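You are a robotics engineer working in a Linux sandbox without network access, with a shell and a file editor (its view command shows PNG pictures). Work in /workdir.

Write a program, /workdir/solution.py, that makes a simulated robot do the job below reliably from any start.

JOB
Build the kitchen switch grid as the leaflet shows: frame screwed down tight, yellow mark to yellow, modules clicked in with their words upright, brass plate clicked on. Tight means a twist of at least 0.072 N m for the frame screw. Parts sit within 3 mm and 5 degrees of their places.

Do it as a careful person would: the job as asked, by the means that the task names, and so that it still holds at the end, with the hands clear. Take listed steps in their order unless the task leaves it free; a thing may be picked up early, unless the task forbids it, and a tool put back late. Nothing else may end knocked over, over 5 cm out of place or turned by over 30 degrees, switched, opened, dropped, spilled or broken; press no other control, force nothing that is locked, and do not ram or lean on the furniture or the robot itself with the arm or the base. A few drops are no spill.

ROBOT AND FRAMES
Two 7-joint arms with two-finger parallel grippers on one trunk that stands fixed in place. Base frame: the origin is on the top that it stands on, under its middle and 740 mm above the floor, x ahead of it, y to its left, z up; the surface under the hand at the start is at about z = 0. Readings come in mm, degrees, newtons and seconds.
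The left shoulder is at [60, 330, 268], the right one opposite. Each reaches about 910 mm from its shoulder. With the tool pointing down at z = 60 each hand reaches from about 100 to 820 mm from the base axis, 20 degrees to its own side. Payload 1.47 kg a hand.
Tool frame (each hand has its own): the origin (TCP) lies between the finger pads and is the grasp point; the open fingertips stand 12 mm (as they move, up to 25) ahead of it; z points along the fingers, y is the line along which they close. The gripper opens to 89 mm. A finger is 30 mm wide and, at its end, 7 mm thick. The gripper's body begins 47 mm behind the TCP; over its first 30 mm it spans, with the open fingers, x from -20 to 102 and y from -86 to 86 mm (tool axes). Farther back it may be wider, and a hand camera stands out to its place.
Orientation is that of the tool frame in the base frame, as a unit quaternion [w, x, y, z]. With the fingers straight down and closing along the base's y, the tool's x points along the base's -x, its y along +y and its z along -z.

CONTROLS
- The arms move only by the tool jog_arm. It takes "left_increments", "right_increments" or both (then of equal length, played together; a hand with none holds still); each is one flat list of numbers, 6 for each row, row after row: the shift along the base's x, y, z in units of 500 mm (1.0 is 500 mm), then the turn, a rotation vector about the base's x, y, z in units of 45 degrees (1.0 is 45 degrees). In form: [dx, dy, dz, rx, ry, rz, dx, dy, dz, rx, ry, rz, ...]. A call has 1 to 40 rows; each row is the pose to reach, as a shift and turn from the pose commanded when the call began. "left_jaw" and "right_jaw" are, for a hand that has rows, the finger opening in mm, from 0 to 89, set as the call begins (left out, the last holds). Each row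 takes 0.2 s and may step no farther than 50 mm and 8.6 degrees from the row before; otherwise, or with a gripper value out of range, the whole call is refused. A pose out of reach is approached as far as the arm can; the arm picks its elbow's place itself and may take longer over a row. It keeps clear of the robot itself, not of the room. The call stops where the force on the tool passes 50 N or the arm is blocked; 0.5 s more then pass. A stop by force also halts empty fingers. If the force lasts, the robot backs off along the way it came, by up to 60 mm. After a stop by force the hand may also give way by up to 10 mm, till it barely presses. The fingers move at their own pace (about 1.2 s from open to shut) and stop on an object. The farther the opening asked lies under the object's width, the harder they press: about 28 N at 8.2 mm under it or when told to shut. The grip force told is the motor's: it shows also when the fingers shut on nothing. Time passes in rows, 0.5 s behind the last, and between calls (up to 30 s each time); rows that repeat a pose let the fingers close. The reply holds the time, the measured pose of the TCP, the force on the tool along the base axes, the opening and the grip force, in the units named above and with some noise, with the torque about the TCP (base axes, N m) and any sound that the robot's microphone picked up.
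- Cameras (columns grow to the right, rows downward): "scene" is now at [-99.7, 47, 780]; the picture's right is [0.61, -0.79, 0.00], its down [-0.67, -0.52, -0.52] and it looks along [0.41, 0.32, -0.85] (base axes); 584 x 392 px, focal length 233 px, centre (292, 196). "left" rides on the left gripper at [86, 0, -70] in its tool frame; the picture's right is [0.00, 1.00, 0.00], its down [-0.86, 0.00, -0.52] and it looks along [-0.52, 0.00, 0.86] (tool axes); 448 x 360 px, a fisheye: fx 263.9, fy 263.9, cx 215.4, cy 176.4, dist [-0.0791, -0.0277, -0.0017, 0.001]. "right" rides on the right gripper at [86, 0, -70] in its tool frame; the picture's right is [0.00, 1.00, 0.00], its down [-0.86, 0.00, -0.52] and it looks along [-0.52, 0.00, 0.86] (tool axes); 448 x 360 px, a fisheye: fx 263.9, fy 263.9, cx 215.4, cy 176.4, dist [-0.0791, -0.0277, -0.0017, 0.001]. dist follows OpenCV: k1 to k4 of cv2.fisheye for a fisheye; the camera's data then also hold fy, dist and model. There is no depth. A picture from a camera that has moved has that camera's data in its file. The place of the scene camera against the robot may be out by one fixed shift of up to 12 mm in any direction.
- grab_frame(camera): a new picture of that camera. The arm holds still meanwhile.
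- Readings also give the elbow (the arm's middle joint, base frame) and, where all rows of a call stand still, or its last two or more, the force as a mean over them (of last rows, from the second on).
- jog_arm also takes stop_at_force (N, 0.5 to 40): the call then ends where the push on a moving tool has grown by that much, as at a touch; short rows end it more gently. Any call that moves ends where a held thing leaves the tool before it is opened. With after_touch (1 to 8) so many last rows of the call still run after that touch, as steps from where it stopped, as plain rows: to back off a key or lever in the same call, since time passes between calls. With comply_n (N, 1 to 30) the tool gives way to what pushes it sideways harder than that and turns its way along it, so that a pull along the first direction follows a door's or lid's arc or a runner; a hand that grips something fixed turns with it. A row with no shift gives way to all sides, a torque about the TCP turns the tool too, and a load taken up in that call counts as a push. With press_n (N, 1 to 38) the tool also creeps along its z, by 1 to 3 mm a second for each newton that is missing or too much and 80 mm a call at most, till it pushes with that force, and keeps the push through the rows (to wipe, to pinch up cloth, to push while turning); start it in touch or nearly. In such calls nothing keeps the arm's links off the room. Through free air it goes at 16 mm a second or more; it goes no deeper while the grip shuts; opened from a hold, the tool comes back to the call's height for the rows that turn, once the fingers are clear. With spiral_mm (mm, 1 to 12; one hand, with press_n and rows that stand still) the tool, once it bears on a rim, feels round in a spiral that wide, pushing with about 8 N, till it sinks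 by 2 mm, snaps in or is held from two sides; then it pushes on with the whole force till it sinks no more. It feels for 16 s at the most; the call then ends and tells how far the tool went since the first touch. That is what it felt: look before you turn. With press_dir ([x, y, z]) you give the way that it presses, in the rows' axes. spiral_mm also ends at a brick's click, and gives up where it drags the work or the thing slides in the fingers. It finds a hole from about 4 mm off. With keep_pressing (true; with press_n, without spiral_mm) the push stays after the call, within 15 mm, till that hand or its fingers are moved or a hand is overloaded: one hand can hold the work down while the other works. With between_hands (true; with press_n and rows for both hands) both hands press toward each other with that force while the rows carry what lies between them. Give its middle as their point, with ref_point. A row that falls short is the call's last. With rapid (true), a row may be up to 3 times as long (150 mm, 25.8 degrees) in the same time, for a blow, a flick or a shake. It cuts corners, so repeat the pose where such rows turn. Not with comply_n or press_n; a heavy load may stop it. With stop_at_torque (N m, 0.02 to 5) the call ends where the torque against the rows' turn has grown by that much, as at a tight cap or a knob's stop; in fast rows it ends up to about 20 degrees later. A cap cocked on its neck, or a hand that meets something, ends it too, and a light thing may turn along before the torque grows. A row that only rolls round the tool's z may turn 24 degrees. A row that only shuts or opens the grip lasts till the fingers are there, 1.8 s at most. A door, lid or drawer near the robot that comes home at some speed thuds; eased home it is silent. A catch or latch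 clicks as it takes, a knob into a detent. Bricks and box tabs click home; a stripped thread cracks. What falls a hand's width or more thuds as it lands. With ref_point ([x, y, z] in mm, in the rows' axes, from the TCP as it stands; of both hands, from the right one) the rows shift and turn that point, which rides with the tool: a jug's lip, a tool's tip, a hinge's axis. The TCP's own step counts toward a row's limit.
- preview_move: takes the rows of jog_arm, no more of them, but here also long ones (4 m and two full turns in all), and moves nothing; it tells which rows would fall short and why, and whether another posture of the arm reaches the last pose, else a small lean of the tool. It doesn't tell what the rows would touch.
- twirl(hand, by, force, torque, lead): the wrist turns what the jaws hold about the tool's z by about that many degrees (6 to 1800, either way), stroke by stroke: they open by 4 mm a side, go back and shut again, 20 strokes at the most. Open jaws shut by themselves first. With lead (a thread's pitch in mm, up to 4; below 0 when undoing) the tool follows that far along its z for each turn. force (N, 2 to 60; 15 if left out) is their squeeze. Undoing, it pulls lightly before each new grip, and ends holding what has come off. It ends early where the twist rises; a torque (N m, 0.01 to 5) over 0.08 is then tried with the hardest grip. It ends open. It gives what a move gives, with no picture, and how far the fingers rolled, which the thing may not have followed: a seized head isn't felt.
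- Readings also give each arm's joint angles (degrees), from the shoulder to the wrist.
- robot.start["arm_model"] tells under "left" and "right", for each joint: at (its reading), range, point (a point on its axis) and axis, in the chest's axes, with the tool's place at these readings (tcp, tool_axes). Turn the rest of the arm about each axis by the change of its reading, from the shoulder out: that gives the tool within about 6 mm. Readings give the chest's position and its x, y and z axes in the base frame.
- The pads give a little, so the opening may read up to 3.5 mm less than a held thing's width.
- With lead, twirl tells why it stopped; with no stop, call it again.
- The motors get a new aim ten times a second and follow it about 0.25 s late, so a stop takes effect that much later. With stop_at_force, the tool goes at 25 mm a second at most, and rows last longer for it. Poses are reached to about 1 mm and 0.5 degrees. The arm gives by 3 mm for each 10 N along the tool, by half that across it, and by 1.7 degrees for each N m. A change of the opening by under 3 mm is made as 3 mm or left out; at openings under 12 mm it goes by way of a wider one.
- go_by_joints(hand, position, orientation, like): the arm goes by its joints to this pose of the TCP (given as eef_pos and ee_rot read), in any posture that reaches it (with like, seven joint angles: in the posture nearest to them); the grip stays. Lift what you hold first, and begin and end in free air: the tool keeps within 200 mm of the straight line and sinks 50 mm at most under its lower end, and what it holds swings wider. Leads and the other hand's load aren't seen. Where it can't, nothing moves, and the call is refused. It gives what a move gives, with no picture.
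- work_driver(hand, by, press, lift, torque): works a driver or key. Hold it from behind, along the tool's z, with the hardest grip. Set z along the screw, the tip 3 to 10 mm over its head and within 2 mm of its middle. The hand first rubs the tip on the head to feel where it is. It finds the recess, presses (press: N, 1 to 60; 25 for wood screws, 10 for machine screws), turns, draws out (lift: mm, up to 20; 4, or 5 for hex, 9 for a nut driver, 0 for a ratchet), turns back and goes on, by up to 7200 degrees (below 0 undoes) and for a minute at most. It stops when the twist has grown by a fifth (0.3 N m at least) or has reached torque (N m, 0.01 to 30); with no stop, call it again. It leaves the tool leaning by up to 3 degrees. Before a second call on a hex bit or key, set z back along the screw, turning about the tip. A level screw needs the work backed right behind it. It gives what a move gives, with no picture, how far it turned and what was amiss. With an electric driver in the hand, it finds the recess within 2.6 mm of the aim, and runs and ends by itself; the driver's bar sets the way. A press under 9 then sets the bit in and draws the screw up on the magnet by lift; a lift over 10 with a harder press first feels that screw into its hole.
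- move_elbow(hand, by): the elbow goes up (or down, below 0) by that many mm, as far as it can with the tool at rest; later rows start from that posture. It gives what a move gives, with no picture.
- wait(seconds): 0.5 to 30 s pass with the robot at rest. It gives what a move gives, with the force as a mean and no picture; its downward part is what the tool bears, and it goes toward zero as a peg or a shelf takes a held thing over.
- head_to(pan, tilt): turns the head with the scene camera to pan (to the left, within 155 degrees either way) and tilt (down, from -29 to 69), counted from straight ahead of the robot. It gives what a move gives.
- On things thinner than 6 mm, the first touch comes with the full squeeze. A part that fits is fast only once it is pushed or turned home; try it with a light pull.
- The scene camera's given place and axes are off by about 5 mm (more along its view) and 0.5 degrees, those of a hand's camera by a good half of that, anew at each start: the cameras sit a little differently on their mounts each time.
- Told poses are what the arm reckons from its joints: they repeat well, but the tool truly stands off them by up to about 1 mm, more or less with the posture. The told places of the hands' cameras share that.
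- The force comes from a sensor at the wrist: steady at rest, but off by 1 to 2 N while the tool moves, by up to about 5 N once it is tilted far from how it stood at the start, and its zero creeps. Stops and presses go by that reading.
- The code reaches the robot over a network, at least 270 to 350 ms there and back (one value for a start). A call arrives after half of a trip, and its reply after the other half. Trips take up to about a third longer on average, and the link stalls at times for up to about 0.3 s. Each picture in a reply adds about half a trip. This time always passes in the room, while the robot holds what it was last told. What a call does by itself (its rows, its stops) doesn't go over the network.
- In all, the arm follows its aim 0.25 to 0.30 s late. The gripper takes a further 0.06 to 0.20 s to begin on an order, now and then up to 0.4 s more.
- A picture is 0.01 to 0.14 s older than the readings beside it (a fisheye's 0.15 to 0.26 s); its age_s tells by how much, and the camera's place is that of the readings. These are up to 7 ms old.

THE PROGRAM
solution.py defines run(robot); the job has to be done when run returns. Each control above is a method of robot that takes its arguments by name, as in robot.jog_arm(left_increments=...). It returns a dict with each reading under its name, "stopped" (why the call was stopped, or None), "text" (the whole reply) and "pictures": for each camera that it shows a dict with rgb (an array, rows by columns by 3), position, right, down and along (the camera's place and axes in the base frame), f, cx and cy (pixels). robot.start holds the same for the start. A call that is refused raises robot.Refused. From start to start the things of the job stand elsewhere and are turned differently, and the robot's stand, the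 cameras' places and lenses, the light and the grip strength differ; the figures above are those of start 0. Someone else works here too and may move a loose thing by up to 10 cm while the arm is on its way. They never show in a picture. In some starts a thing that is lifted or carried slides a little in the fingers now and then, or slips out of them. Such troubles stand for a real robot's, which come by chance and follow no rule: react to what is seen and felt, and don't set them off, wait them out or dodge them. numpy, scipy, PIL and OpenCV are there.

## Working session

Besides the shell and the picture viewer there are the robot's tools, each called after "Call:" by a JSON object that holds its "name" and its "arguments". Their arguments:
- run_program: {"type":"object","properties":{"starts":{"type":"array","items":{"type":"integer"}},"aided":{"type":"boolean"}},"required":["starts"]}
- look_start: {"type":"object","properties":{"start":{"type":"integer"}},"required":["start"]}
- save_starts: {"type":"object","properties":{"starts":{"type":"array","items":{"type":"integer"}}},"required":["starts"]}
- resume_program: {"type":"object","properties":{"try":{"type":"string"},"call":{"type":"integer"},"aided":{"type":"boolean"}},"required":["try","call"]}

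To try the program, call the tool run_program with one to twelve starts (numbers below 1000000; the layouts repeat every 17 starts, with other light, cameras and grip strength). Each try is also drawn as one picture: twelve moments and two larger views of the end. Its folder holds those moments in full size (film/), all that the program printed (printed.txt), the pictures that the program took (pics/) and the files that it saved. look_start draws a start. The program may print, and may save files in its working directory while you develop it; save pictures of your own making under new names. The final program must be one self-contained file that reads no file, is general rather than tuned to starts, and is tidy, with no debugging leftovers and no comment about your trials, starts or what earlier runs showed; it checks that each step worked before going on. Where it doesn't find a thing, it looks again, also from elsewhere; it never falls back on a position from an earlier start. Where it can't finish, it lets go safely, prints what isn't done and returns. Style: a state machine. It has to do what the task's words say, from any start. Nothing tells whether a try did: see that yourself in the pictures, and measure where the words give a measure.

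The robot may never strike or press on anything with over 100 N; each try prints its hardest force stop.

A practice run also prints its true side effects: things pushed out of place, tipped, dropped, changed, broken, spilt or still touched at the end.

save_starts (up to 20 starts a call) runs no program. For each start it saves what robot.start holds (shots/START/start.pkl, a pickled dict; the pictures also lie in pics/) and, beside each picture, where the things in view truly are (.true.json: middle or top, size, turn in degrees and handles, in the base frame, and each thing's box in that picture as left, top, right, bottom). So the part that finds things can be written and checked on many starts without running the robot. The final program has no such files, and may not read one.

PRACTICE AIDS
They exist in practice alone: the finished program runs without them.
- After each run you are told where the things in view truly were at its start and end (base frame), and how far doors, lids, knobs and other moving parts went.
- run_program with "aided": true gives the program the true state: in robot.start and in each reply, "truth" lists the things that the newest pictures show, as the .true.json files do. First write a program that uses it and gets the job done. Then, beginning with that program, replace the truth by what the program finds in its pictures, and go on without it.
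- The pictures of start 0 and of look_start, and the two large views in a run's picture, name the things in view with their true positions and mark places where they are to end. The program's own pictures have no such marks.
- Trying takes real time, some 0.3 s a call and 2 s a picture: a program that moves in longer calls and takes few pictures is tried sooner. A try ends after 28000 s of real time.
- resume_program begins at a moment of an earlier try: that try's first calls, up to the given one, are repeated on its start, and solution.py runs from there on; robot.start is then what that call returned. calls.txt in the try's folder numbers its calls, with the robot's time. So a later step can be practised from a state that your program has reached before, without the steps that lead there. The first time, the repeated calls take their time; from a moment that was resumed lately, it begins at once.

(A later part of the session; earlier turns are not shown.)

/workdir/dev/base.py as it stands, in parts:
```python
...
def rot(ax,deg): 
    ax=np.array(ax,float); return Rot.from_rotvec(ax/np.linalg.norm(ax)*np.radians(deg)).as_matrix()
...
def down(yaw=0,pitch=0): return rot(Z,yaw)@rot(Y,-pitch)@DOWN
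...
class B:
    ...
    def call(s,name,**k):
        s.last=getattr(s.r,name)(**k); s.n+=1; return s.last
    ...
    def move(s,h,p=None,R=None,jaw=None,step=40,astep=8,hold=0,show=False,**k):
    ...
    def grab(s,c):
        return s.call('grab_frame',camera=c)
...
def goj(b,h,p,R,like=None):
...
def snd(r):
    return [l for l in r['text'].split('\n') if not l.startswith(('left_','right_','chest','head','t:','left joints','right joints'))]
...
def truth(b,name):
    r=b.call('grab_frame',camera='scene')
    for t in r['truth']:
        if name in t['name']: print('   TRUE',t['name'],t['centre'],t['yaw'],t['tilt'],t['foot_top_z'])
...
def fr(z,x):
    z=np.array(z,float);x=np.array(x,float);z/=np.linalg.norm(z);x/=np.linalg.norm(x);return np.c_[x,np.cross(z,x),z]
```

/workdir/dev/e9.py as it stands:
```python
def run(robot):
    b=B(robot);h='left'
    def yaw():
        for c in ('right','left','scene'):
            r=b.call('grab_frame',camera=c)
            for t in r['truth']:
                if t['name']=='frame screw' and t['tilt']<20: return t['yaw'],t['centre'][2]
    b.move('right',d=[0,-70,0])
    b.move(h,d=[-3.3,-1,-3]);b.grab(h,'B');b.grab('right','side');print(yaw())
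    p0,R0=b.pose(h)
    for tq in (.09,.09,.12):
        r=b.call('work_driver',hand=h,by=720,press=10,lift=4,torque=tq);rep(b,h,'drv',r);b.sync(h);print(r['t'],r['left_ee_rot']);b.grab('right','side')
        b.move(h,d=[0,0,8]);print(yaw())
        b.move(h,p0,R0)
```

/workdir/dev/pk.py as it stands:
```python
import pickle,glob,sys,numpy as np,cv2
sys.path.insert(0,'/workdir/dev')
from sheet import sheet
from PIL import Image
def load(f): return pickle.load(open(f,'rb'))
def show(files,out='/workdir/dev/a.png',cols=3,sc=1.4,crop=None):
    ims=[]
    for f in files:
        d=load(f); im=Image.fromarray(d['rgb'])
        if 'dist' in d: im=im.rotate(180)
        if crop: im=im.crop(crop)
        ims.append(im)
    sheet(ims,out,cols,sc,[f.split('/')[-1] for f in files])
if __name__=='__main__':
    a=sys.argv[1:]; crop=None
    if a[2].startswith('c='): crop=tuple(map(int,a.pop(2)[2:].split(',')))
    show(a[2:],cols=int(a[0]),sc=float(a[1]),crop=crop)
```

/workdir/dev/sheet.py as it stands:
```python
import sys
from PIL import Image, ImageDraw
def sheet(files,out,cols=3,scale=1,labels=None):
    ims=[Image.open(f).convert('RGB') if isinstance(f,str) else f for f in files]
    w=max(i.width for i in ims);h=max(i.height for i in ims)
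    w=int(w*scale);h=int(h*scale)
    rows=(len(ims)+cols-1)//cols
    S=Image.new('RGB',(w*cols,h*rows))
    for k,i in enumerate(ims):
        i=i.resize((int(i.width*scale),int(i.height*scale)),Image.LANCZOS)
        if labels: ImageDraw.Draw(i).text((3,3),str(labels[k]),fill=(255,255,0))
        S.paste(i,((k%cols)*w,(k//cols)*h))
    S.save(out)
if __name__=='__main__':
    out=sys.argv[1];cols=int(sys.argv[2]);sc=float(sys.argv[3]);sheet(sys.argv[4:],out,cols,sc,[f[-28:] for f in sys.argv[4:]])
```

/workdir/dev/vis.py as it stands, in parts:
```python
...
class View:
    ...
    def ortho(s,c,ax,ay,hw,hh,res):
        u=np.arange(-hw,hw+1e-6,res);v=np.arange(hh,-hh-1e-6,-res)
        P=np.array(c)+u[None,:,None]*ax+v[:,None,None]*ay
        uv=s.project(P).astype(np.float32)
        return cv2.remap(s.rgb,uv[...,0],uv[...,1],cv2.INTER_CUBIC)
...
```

Call:
{"name": "resume_program", "arguments": {"try": "013_start1", "call": 119, "aided": true}}

```text
start 1: the program ran to its end; ended at 478 s after 25 calls; force stops 0; side effects: gs driver is still touched; picture: runs/014_start1/film.png
truly, at the start (base frame, mm): grid frame middle [241.0, 287.0, 28.0], turned -120.0 degrees; frame screw middle [501.0, 34.0, 3.0], turned -77.0 degrees; frame screw middle [517.0, -137.0, 3.0], turned 74.0 degrees; oven switch middle [350.0, -153.0, 13.0], turned 166.0 degrees; hob switch middle [193.0, -143.0, 13.0], turned 61.0 degrees; fridge switch middle [274.0, -203.0, 13.0], turned 59.0 degrees; neon indicator middle [124.0, -232.0, 13.0], turned -4.0 degrees; fuse module middle [146.0, 70.0, 12.0], turned 107.0 degrees; fuse module middle [163.0, 138.0, 12.0], turned -167.0 degrees; brass cover plate middle [505.0, 286.0, 27.0], turned -80.0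 degrees; batten rest middle [505.0, 286.0, 11.0], turned -80.0 degrees; screw block middle [415.0, -165.0, 10.0], turned -90.0 degrees; batten rest middle [241.0, 287.0, 11.0], turned -120.0 degrees; leaflet middle [655.0, -104.0, 133.0], turned -91.0 degrees; cross screwdriver middle [266.0, -390.0, 15.0], turned 17.0 degrees
truly, at the end (base frame, mm): grid frame middle [340.0, 50.0, 56.0], turned -90.0 degrees; frame screw middle [340.0, -6.0, 54.0], turned 65.0 degrees; frame screw middle [517.0, -137.0, 3.0], turned 74.0 degrees; oven switch middle [350.0, -153.0, 13.0], turned 166.0 degrees; hob switch middle [193.0, -143.0, 13.0], turned 61.0 degrees; fridge switch middle [274.0, -203.0, 13.0], turned 59.0 degrees; neon indicator middle [124.0, -232.0, 13.0], turned -4.0 degrees; fuse module middle [146.0, 70.0, 12.0], turned 107.0 degrees; fuse module middle [163.0, 138.0, 12.0], turned -167.0 degrees; brass cover plate middle [505.0, 286.0, 27.0], turned -80.0 degrees; cross screwdriver middle [338.0, -4.0, 174.0], turned 59.0 degrees; screw block middle [415.0, -165.0, 10.0], turned -90.0 degrees; leaflet middle [655.0, -104.0, 133.0], turned -91.0 degrees; batten rest middle [241.0, 287.0, 11.0], turned -120.0 degrees; batten rest middle [505.0, 286.0, 11.0], turned -80.0 degrees
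1  r [339.7, -200.6, 130.1] [ 0.  -0.4  0.2] F [-0.1, 0.3, 1.0] T [-0.12, -0.03, 0.0] w 88.8 0.0  
2  l [336.4, -7.3, 248.4] [-0.3 -0.2 -0.8] F [0.0, -0.2, -0.2] T [0.05, 0.01, 0.01] w 33.6 27.8  
None
8 drv l [341.8, 7.7, 238.7]  F [-0.3, -0.1, 0.5] T [0.1, -0.01, 0.0] w 33.6 27.9 the bit has left its recess ['turned: 49.0', 'stopped: the bit has left its recess']
377.0 [0.011, 0.999, -0.02, -0.033]
10  l [341.6, 7.3, 246.5] [-0.2 -0.4 -0.2] F [-0.5, -0.4, -1.1] T [0.08, -0.07, 0.0] w 33.6 27.7  
None
14  l [336.6, -7.1, 248.3] [ 0.2  0.2 -0.1] F [-0.3, -0.3, -1.0] T [0.06, -0.03, 0.01] w 33.6 28.3  
15 drv l [337.7, 2.5, 238.4]  F [-0.5, -0.2, -0.2] T [0.08, -0.06, 0.0] w 33.1 27.7 the bit has found no recess ['turned: 0.0', 'stopped: the bit has found no recess']
446.7 [0.012, 0.995, 0.085, -0.052]
17  l [337.6, 2.7, 246.4] [-0.1  0.2  0. ] F [-0.1, -0.4, -1.1] T [0.07, 0.0, 0.0] w 33.1 28.1  
(65.0, 54.0)
20  l [336.3, -8.4, 248.8] [-0.1 -1.1  0.4] F [-0.5, -0.4, -1.3] T [0.06, -0.07, 0.0] w 33.1 27.7  
21 drv l [330.9, -1.6, 238.5]  F [-0.3, -0.1, 0.4] T [0.1, 0.02, 0.01] w 33.1 28.7 the bit has left its recess ['turned: 170.0', 'stopped: the bit has left its recess']
470.3 [0.046, -0.465, 0.884, 0.025]
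23  l [330.9, -1.8, 246.8] [ 0.  -0.2  0.3] F [-0.2, -0.4, -1.1] T [0.07, -0.01, 0.0] w 33.1 27.7  
(65.0, 54.0)
25  l [337.3, -5.9, 248.9] [0.9 1.4 0.5] F [-0.2, -0.2, -1.2] T [0.05, -0.02, 0.01] w 33.1 27.9
```

```bash
cd /workdir; python3 dev/pk.py 5 3.2 c=170,30,290,290 runs/014_start1/*.pkl
```

```text
(no output)
```

View /workdir/dev/a.png

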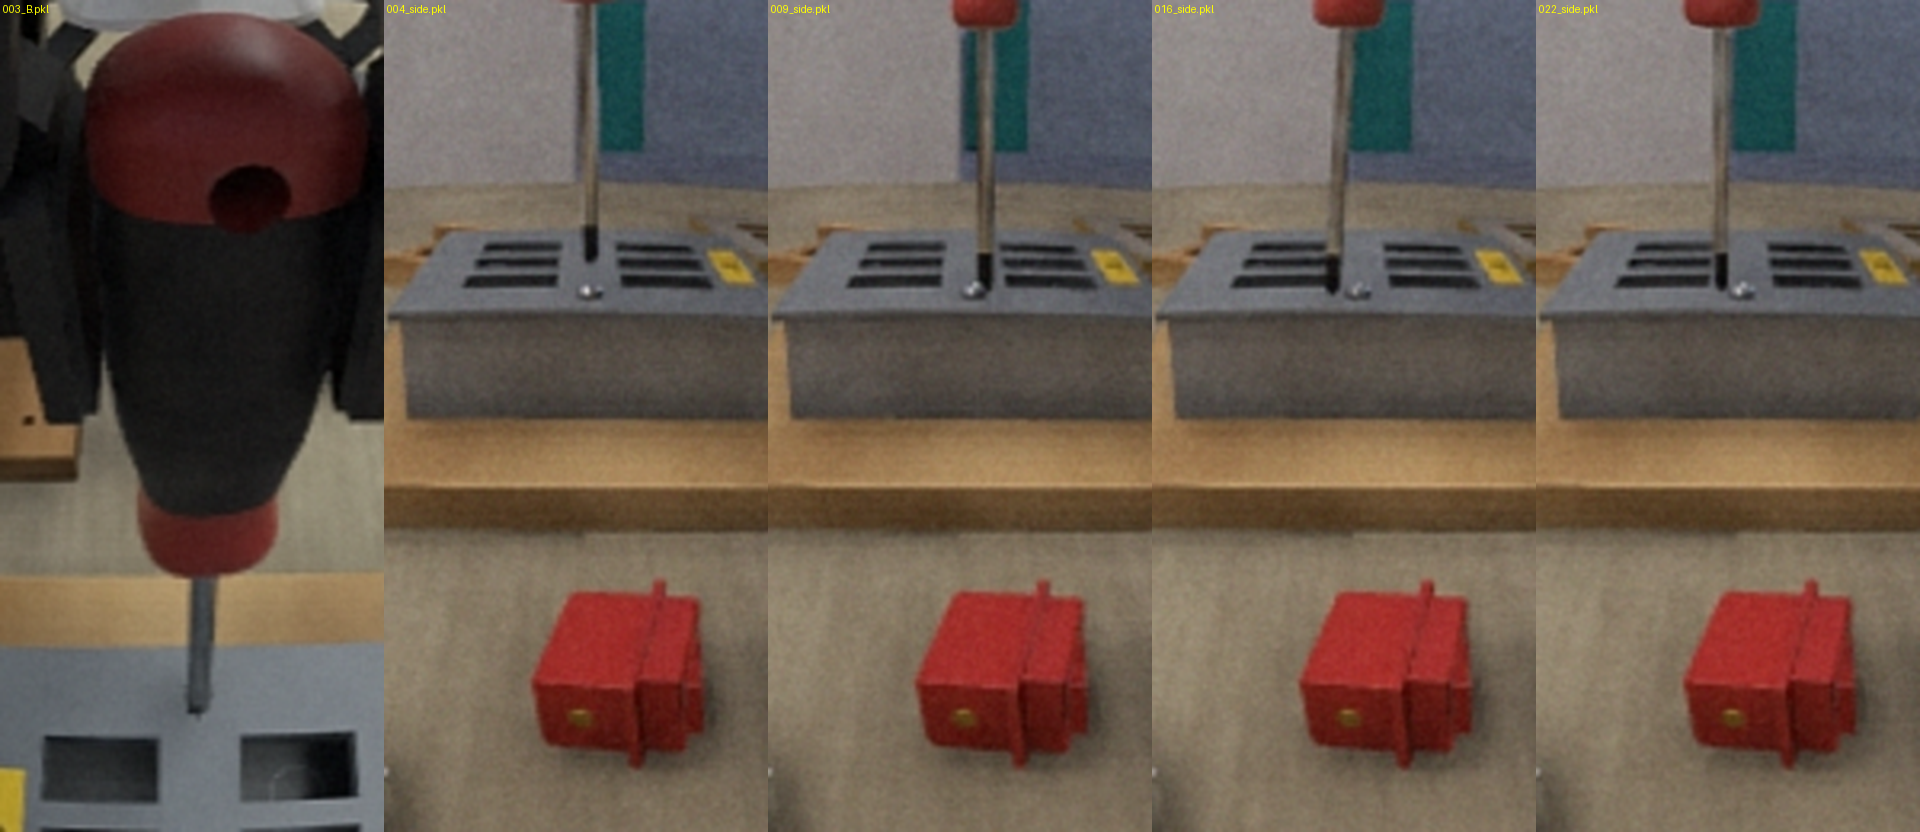

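```bash
cd /workdir; python3 - <<'E'
import sys; sys.path.insert(0,'dev')
from vis import *
ims=[]
for f,c in (('runs/013_start1/034_B.pkl',(213,230,253,270)),('runs/014_start1/003_B.pkl',(213,230,253,270)),('runs/014_start1/004_side.pkl',(215,90,255,130)),('runs/013_start1/035_side.pkl',(210,105,250,145))):
    d=load(f);ims.append(Image.fromarray(d['rgb']).rotate(180).crop(c).resize((440,440),Image.BICUBIC))
    for t in d['truth']:
        if 'driver' in t['name']: print(t)
cal=np.load('dev/calR.npy')
R=rot(Z,17)
ims2=[Image.fromarray(View(load(f),cal).ortho([266,-390,15.5],R[:,0],R[:,1],110,27,.125)) for f in ('runs/013_start1/005_drv.pkl','runs/013_start1/007_drv.pkl')]
S=Image.new('RGB',(1761,440*3))
for i,m in enumerate(ims): S.paste(m,(i*440,0))
for i,m in enumerate(ims2): S.paste(m,(0,440+i*440))
S.save('dev/a.png')
E
```

```text
{'name': 'cross screwdriver', 'centre': [342.0, -5.0, 177.0], 'size': [204.0, 34.0, 31.0], 'yaw': 14.0, 'tilt': 90, 'foot_top_z': [75.0, 280.0], 'handles': [[340.0, -5.0, 234.0]]}
{'name': 'cross screwdriver', 'centre': [338.0, -7.0, 174.0], 'size': [204.0, 34.0, 31.0], 'yaw': 14.0, 'tilt': 90, 'foot_top_z': [72.0, 277.0], 'handles': [[337.0, -6.0, 231.0]]}
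{'name': 'cross screwdriver', 'centre': [338.0, -7.0, 174.0], 'size': [204.0, 34.0, 31.0], 'yaw': 14.0, 'tilt': 90, 'foot_top_z': [72.0, 277.0], 'handles': [[337.0, -6.0, 231.0]]}
{'name': 'cross screwdriver', 'centre': [342.0, -5.0, 177.0], 'size': [204.0, 34.0, 31.0], 'yaw': 15.0, 'tilt': 90, 'foot_top_z': [75.0, 280.0], 'handles': [[340.0, -5.0, 234.0]]}
```

View /workdir/dev/a.png

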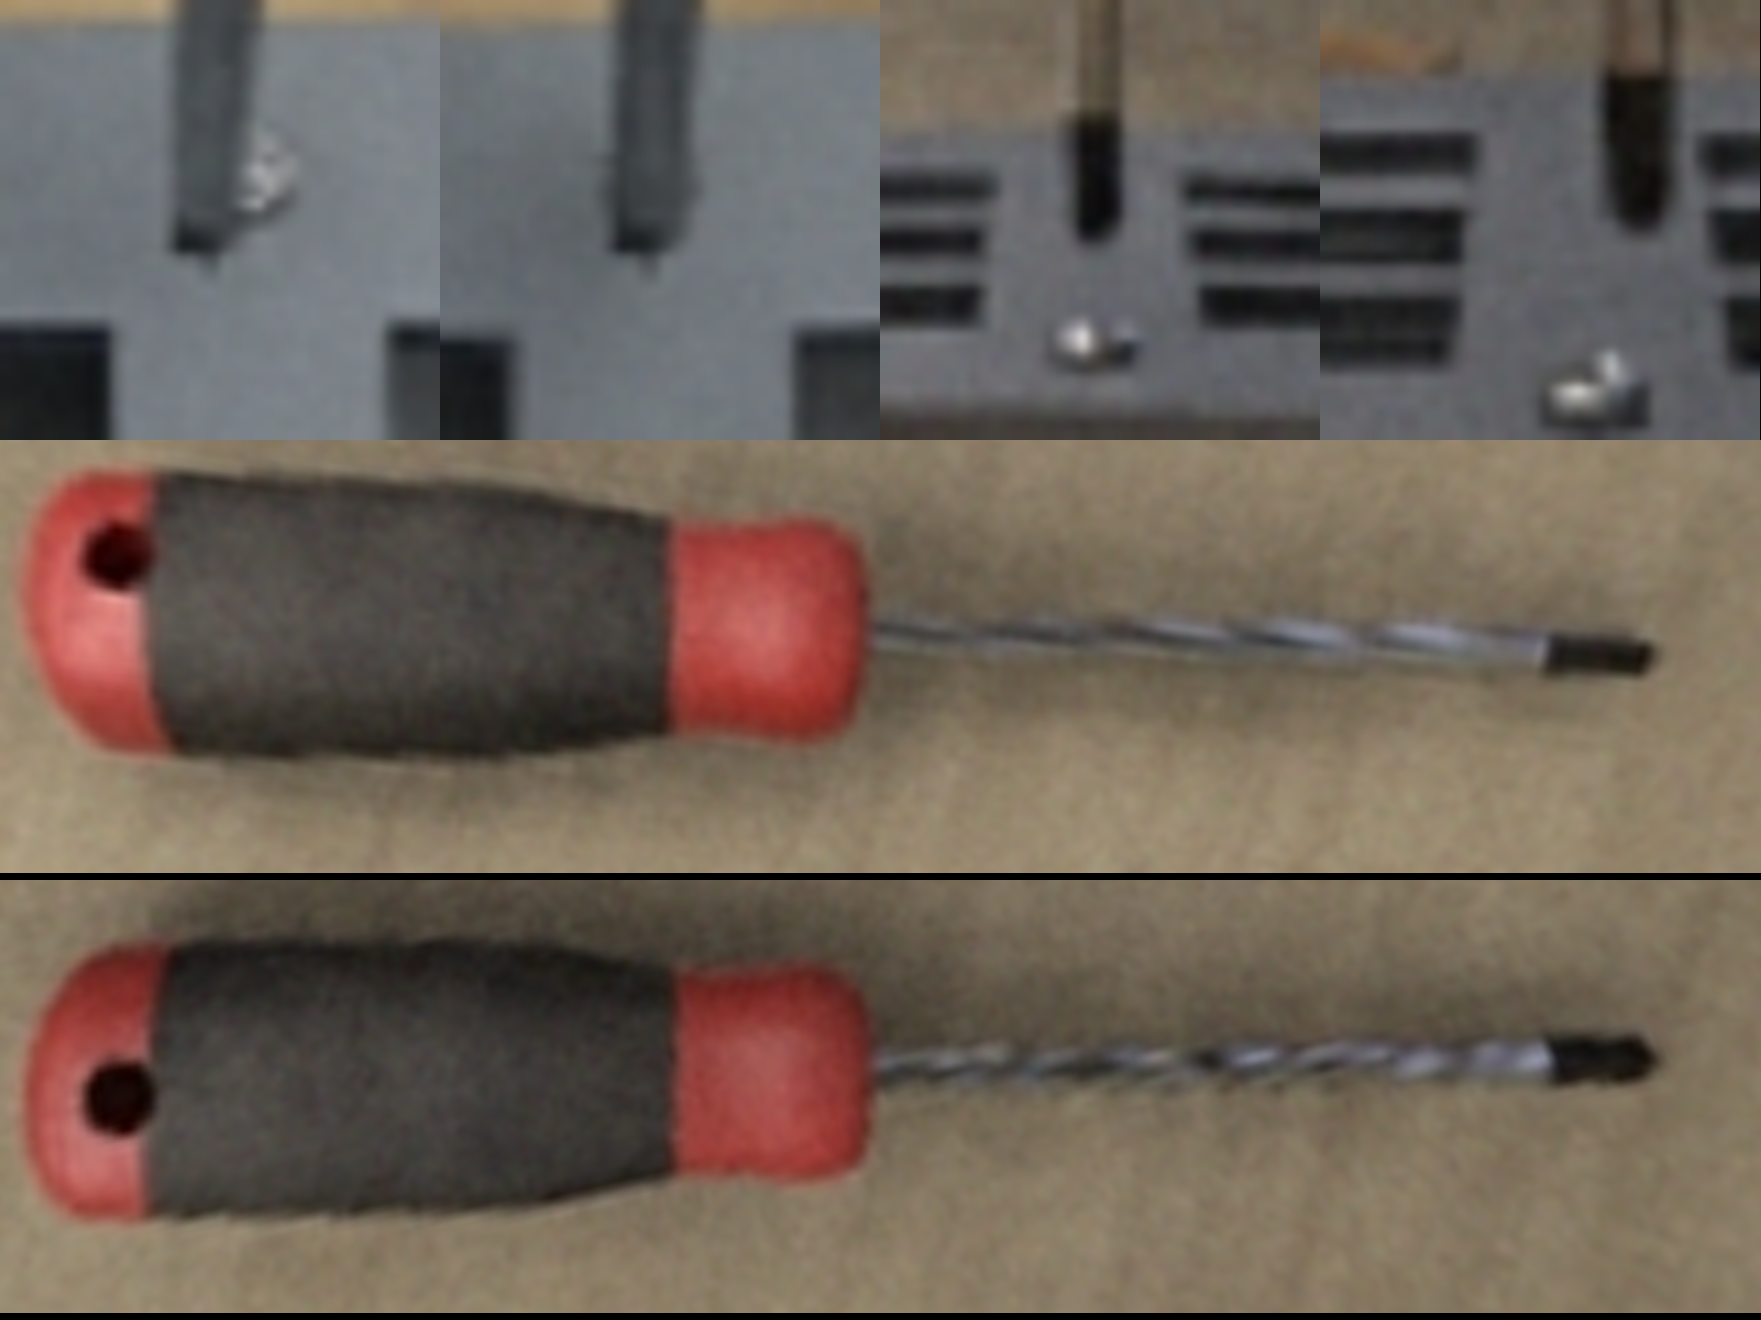

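```bash
cd /workdir; cat > dev/e8.py <<'E'
def run(robot):
    b=B(robot)
    H=np.array([300,-20,270.])
    RA=rot(X,-4.3)@fr([0,1,-1],[0,-1,-1]);RB=fr([0,-1,-1],[0,1,-1])
    goj(b,'right',H-RA@[0,0,14.5],RA)
    goj(b,'left',H-RB[:,2]*130,RB)
    b.move('left',jaw=55,hold=4)
    b.move('left',H-RB[:,2]*(22+24),step=5,stop_at_force=4)
    b.move('left',jaw=0,hold=5,tag='Bgrip')
    b.move('right',jaw=55,hold=4,tag='Aopen')
    b.move('right',d=-RA[:,2]*140)
    h='left'
    hole=np.array([340,-6,0])
    goj(b,h,hole+[0,0,290],down(-90))
    goj(b,'right',[340,-190,130],rot(X,30)@down(90));b.move('right',jaw=89,hold=4)
    b.move(h,hole+[0,0,250],hold=2);b.grab(h,'B');b.grab('right','side');truth(b,'driver')
E
cat dev/base.py dev/e8.py > solution.py; sed -n 99,103p runs/013_start1/calls.txt
```

```text
99 311.6 s grab_frame
100 313.4 s jog_arm
101 313.8 s grab_frame
102 317.1 s go_by_joints
103 317.4 s grab_frame
```

Call:
{"name": "resume_program", "arguments": {"try": "013_start1", "call": 100, "aided": true}}

```text
start 1: the program ran to its end; ended at 346 s after 14 calls; force stops 0; side effects: gs driver is still touched; picture: runs/015_start1/film.png
truly, at the start (base frame, mm): grid frame middle [241.0, 287.0, 28.0], turned -120.0 degrees; frame screw middle [501.0, 34.0, 3.0], turned -77.0 degrees; frame screw middle [517.0, -137.0, 3.0], turned 74.0 degrees; oven switch middle [350.0, -153.0, 13.0], turned 166.0 degrees; hob switch middle [193.0, -143.0, 13.0], turned 61.0 degrees; fridge switch middle [274.0, -203.0, 13.0], turned 59.0 degrees; neon indicator middle [124.0, -232.0, 13.0], turned -4.0 degrees; fuse module middle [146.0, 70.0, 12.0], turned 107.0 degrees; fuse module middle [163.0, 138.0, 12.0], turned -167.0 degrees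; brass cover plate middle [505.0, 286.0, 27.0], turned -80.0 degrees; batten rest middle [505.0, 286.0, 11.0], turned -80.0 degrees; screw block middle [415.0, -165.0, 10.0], turned -90.0 degrees; batten rest middle [241.0, 287.0, 11.0], turned -120.0 degrees; leaflet middle [655.0, -104.0, 133.0], turned -91.0 degrees; cross screwdriver middle [266.0, -390.0, 15.0], turned 17.0 degrees
truly, at the end (base frame, mm): grid frame middle [340.0, 50.0, 56.0], turned -90.0 degrees; frame screw middle [340.0, -6.0, 54.0], turned 77.0 degrees; frame screw middle [517.0, -137.0, 3.0], turned 74.0 degrees; oven switch middle [350.0, -153.0, 13.0], turned 166.0 degrees; hob switch middle [193.0, -143.0, 13.0], turned 61.0 degrees; fridge switch middle [274.0, -203.0, 13.0], turned 59.0 degrees; neon indicator middle [124.0, -232.0, 13.0], turned -4.0 degrees; fuse module middle [146.0, 70.0, 12.0], turned 107.0 degrees; fuse module middle [163.0, 138.0, 12.0], turned -167.0 degrees; brass cover plate middle [505.0, 286.0, 27.0], turned -80.0 degrees; cross screwdriver middle [342.0, -9.0, 175.0], turned -74.0 degrees; screw block middle [415.0, -165.0, 10.0], turned -90.0 degrees; leaflet middle [655.0, -104.0, 133.0], turned -91.0 degrees; batten rest middle [241.0, 287.0, 11.0], turned -120.0 degrees; batten rest middle [505.0, 286.0, 11.0], turned -80.0 degrees
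1 goj right [300.  -29.5 281. ] [300.0, -29.2, 280.6] like [ 49. -38. -10. 153.  37.  42. 107.] got [ 49. -37. -10. 153.  37.  43. 107.] None 316.6
2 goj left [300.   71.9 361.9] [300.2, 72.2, 361.5] like [ 40. -46. -11. 147.  35.  59. 108.] got [ 39. -46. -10. 147.  36.  59. 107.] None 322.6
3  l [300.1, 72.2, 361.5] [-0.1  0.   0. ] F [-0.1, -0.2, -0.5] T [-0.02, 0.0, 0.02] w 54.4 0.1  
4  l [299.6, 12.0, 303.4] [-0.4 -0.5  0.9] F [-0.1, -0.2, -0.3] T [0.0, -0.01, 0.03] w 54.4 0.0  
5 Bgrip l [299.4, 12.1, 303.1] [-0.6 -0.4  0.6] F [-0.7, 0.1, 0.0] T [0.02, -0.04, 0.04] w 33.6 27.9  
6 Aopen r [300.4, -29.8, 280.4] [ 0.4 -0.6 -0.2] F [-0.7, 0.4, 1.0] T [-0.15, -0.1, -0.06] w 55.6 0.0  
7  r [300.1, -121.4, 386.6] [ 0.1 -0.9 -0.1] F [-0.6, 0.4, 0.8] T [-0.13, -0.09, -0.06] w 55.2 0.0  
8 goj left [340  -6 290] [340.1, -6.0, 289.6] like [ 50.  -8.   0. 115.  -0.  73. 140.] got [ 50.  -8.  -0. 115.   0.  73. 140.] None 338.0
9 goj right [ 340 -190  130] [339.5, -190.3, 129.9] like [ 17. -25.  -6. 163.  40.  44.  71.] got [ 17. -26.  -6. 163.  41.  44.  71.] None 339.9
10  r [339.7, -190.2, 130.1] [0.2 0.1 0.2] F [-0.7, 0.4, 0.7] T [-0.11, -0.11, -0.05] w 88.8 0.1  
11  l [340.0, -5.7, 250.2] [0.  0.3 0.2] F [-0.4, -0.4, -0.3] T [0.06, -0.06, 0.01] w 33.6 27.9  
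   TRUE cross screwdriver [342.0, -9.0, 175.0] -74.0 86 [72.0, 278.0]
```

```bash
cd /workdir; tail -1 runs/015_start1/calls.txt; python3 - <<'E'
import sys; sys.path.insert(0,'dev')
from vis import *
ims=[]
for f,c in zip(sorted(glob.glob('runs/015_start1/*.pkl')),((213,225,253,265),(215,90,255,130))):
    d=load(f);ims.append(Image.fromarray(d['rgb']).rotate(180).crop(c).resize((440,440),Image.BICUBIC))
sheet(ims,'dev/a.png',2)
E
```

```text
114 345.2 s grab_frame
```

View /workdir/dev/a.png

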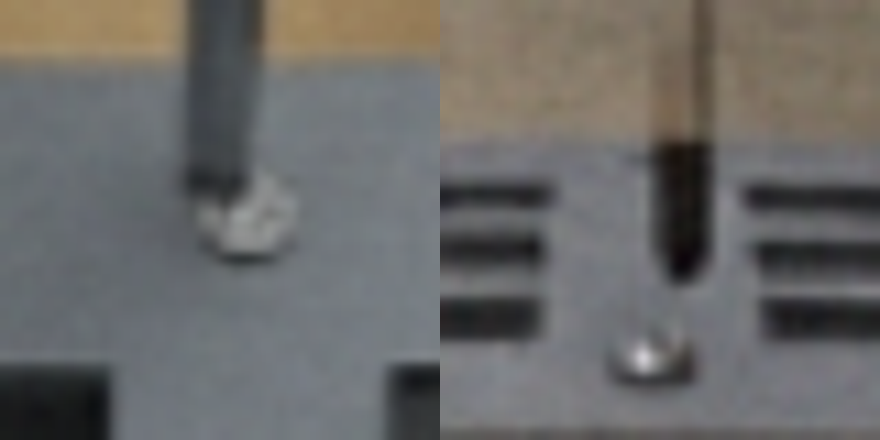

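```bash
cd /workdir; sed -i "s/    b.move('right',d=\[0,-70,0\])//; s/d=\[-3.3,-1,-3\]/d=[-2.9,-1.2,-1]/; s/for tq in (.09,.09,.12)/for tq in (.09,.09,.13)/" dev/e9.py; cat dev/base.py dev/e9.py > solution.py
```

```text
(no output)
```

Call:
{"name": "resume_program", "arguments": {"try": "015_start1", "call": 111, "aided": true}}

```text
start 1: the program ran to its end; ended at 403 s after 19 calls; force stops 0; side effects: gs driver is still touched; picture: runs/016_start1/film.png
truly, at the start (base frame, mm): grid frame middle [241.0, 287.0, 28.0], turned -120.0 degrees; frame screw middle [501.0, 34.0, 3.0], turned -77.0 degrees; frame screw middle [517.0, -137.0, 3.0], turned 74.0 degrees; oven switch middle [350.0, -153.0, 13.0], turned 166.0 degrees; hob switch middle [193.0, -143.0, 13.0], turned 61.0 degrees; fridge switch middle [274.0, -203.0, 13.0], turned 59.0 degrees; neon indicator middle [124.0, -232.0, 13.0], turned -4.0 degrees; fuse module middle [146.0, 70.0, 12.0], turned 107.0 degrees; fuse module middle [163.0, 138.0, 12.0], turned -167.0 degrees; brass cover plate middle [505.0, 286.0, 27.0], turned -80.0 degrees; batten rest middle [505.0, 286.0, 11.0], turned -80.0 degrees; screw block middle [415.0, -165.0, 10.0], turned -90.0 degrees; batten rest middle [241.0, 287.0, 11.0], turned -120.0 degrees; leaflet middle [655.0, -104.0, 133.0], turned -91.0 degrees; cross screwdriver middle [266.0, -390.0, 15.0], turned 17.0 degrees
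truly, at the end (base frame, mm): grid frame middle [340.0, 50.0, 56.0], turned -90.0 degrees; frame screw middle [340.0, -6.0, 54.0], turned 41.0 degrees; frame screw middle [517.0, -137.0, 3.0], turned 74.0 degrees; oven switch middle [350.0, -153.0, 13.0], turned 166.0 degrees; hob switch middle [193.0, -143.0, 13.0], turned 61.0 degrees; fridge switch middle [274.0, -203.0, 13.0], turned 59.0 degrees; neon indicator middle [124.0, -232.0, 13.0], turned -4.0 degrees; fuse module middle [146.0, 70.0, 12.0], turned 107.0 degrees; fuse module middle [163.0, 138.0, 12.0], turned -167.0 degrees; brass cover plate middle [505.0, 286.0, 27.0], turned -80.0 degrees; cross screwdriver middle [339.0, -10.0, 173.0], turned -77.0 degrees; screw block middle [415.0, -165.0, 10.0], turned -90.0 degrees; leaflet middle [655.0, -104.0, 133.0], turned -91.0 degrees; batten rest middle [241.0, 287.0, 11.0], turned -120.0 degrees; batten rest middle [505.0, 286.0, 11.0], turned -80.0 degrees
1  l [337.2, -7.4, 248.8] [ 0.1 -0.4 -0.3] F [-0.2, -0.4, 0.0] T [0.07, -0.03, 0.01] w 33.6 28.3  
(77.0, 54.0)
5 drv l [336.3, -0.0, 241.0]  F [-0.3, -0.5, 0.1] T [0.06, -0.05, 0.0] w 33.6 27.8 the twist has grown ['turned: 4.0', 'stopped: the twist has grown']
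365.9 [0.013, 0.888, 0.459, -0.005]
7  l [335.8, 0.9, 249.2] [-0.5  0.9  0.2] F [-0.2, -0.1, -1.3] T [0.03, -0.02, 0.0] w 33.6 27.9  
(61.0, 54.0)
9  l [337.0, -6.9, 248.8] [-0.2  0.5  0. ] F [-0.2, -0.2, -1.1] T [0.06, -0.02, 0.01] w 33.6 27.7  
10 drv l [339.6, 0.2, 241.0]  F [-0.2, -0.4, 0.7] T [0.09, -0.03, 0.01] w 33.1 27.7 the twist has grown ['turned: 4.0', 'stopped: the twist has grown']
381.8 [0.011, 0.928, 0.371, -0.013]
12  l [339.3, 0.2, 249.1] [-0.3  0.   0.1] F [-0.1, -0.3, -1.1] T [0.06, -0.01, 0.01] w 33.1 27.6  
(51.0, 54.0)
14  l [337.3, -7.1, 248.7] [ 0.1  0.3 -0.1] F [-0.1, -0.4, -1.0] T [0.07, -0.02, 0.01] w 33.1 28.2  
15 drv l [340.0, -0.3, 241.1]  F [0.1, -0.3, 0.3] T [0.1, 0.01, 0.0] w 33.1 27.7 the twist has grown ['turned: 0.0', 'stopped: the twist has grown']
398.2 [0.009, 0.956, 0.292, -0.014]
17  l [339.7, 0.1, 249.1] [-0.3  0.4  0. ] F [-0.3, -0.2, -1.3] T [0.04, -0.04, 0.01] w 33.1 28.6  
(41.0, 54.0)
19  l [337.9, -7.3, 248.2] [ 0.7  0.1 -0.6] F [0.1, -0.2, -1.5] T [0.02, 0.02, 0.0] w 33.1 27.8
```

```bash
cd /workdir; cat > dev/e10.py <<'E'
def run(robot):
    b=B(robot);h='left'
    import io,contextlib
    def yaw():
        for c in ('right','left'):
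            r=b.call('grab_frame',camera=c)
            for t in r['truth']:
                if t['name']=='frame screw' and t['tilt']<20: return t['yaw']
    b.move(h,d=[-2.9,-1.2,-1])
    b.move(h,d=[0,0,-14],step=1,stop_at_force=3,tag='touch')
    b.move(h,hold=3,press_n=10,keep_pressing=True,tag='press')
    off=np.array([2.9,1.2,-177.])
    for i in range(22):
        a=-10
        rows=[v for k in (1,2,3,4,4,4) for v in (0,0,0,0,0,a*k/4/45)]
        r=b.call('jog_arm',left_increments=rows,press_n=10,keep_pressing=True,ref_point=list(off))
        off=rot(Z,a)@off
        print((i+1)*a,'Tz',r['left_ft_torque'][2],'F',r['left_force'],'z',r['left_eef_pos'][2],yaw(),snd(r))
E
cat dev/base.py dev/e10.py > solution.py
```

```text
(no output)
```

Call:
{"name": "resume_program", "arguments": {"try": "015_start1", "call": 111, "aided": true}}

```text
start 1: the program ran to its end; ended at 419 s after 69 calls; force stops 0; side effects: gs driver is still touched; picture: runs/017_start1/film.png
truly, at the start (base frame, mm): grid frame middle [241.0, 287.0, 28.0], turned -120.0 degrees; frame screw middle [501.0, 34.0, 3.0], turned -77.0 degrees; frame screw middle [517.0, -137.0, 3.0], turned 74.0 degrees; oven switch middle [350.0, -153.0, 13.0], turned 166.0 degrees; hob switch middle [193.0, -143.0, 13.0], turned 61.0 degrees; fridge switch middle [274.0, -203.0, 13.0], turned 59.0 degrees; neon indicator middle [124.0, -232.0, 13.0], turned -4.0 degrees; fuse module middle [146.0, 70.0, 12.0], turned 107.0 degrees; fuse module middle [163.0, 138.0, 12.0], turned -167.0 degrees; brass cover plate middle [505.0, 286.0, 27.0], turned -80.0 degrees; batten rest middle [505.0, 286.0, 11.0], turned -80.0 degrees; screw block middle [415.0, -165.0, 10.0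], turned -90.0 degrees; batten rest middle [241.0, 287.0, 11.0], turned -120.0 degrees; leaflet middle [655.0, -104.0, 133.0], turned -91.0 degrees; cross screwdriver middle [266.0, -390.0, 15.0], turned 17.0 degrees
truly, at the end (base frame, mm): grid frame middle [340.0, 50.0, 56.0], turned -90.0 degrees; frame screw middle [517.0, -137.0, 3.0], turned 74.0 degrees; oven switch middle [350.0, -153.0, 13.0], turned 166.0 degrees; hob switch middle [193.0, -143.0, 13.0], turned 61.0 degrees; fridge switch middle [274.0, -203.0, 13.0], turned 59.0 degrees; neon indicator middle [124.0, -232.0, 13.0], turned -4.0 degrees; fuse module middle [146.0, 70.0, 12.0], turned 107.0 degrees; fuse module middle [163.0, 138.0, 12.0], turned -167.0 degrees; brass cover plate middle [505.0, 286.0, 27.0], turned -80.0 degrees; cross screwdriver middle [346.0, 1.0, 165.0], turned 172.0 degrees; screw block middle [415.0, -165.0, 10.0], turned -90.0 degrees; leaflet middle [655.0, -104.0, 133.0], turned -91.0 degrees; batten rest middle [241.0, 287.0, 11.0], turned -120.0 degrees; batten rest middle [505.0, 286.0, 11.0], turned -80.0 degrees
1  l [337.2, -7.4, 248.8] [ 0.1 -0.4 -0.3] F [-0.2, -0.4, 0.0] T [0.07, -0.03, 0.01] w 33.6 28.3  
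2 touch l [337.4, -6.8, 241.9] [0.3 0.2 6.8] F [-0.5, 0.2, 0.5] T [0.16, 0.01, 0.01] w 33.6 27.8 stopped in row 10 (left hand): the force on the tool changed by as muc 
3 press l [337.3, -7.5, 241.9] [-0.1 -0.7  0. ] F [-1.8, 1.4, 9.7] T [0.45, 0.09, 0.02] w 33.6 27.6  
-10 Tz 0.0 F [-1.7, 1.4, 9.5] z 241.8 None []
-20 Tz 0.02 F [-1.7, 1.3, 9.7] z 241.0 None []
-30 Tz 0.06 F [-1.7, 1.3, 10.0] z 241.0 None []
-40 Tz 0.14 F [-1.8, 1.5, 9.9] z 241.0 None []
-50 Tz 0.19 F [-1.4, 0.7, 9.5] z 241.0 None []
-60 Tz 0.25 F [-2.0, 0.6, 9.6] z 241.0 None []
-70 Tz 0.35 F [-0.9, 0.7, 9.2] z 241.2 None []
-80 Tz 0.43 F [-1.2, 0.9, 10.7] z 241.1 None []
-90 Tz 0.53 F [-0.8, 0.4, 10.6] z 241.1 None []
-100 Tz 0.6 F [-1.3, -0.3, 9.0] z 240.9 None []
-110 Tz 0.73 F [-1.3, -0.1, 10.5] z 240.9 None []
-120 Tz 0.82 F [-1.6, -0.5, 10.5] z 241.0 None []
-130 Tz 0.91 F [-2.1, -0.7, 10.5] z 241.1 None []
-140 Tz 1.01 F [-1.6, -1.1, 10.3] z 241.0 None []
-150 Tz 1.03 F [-2.0, -1.5, 9.8] z 240.9 None []
-160 Tz 1.01 F [-1.8, -2.2, 9.5] z 240.9 None []
-170 Tz 0.76 F [-1.9, -1.3, 9.8] z 241.0 None []
-180 Tz 0.61 F [-2.5, -1.5, 10.5] z 241.2 None []
-190 Tz 1.0 F [-2.9, -1.2, 10.2] z 241.1 None []
-200 Tz 0.76 F [-3.3, -0.6, 10.9] z 241.0 None []
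-210 Tz 0.58 F [-3.6, 0.0, 10.0] z 241.1 None []
-220 Tz 0.41 F [-3.7, -0.4, 10.3] z 241.3 None []
```

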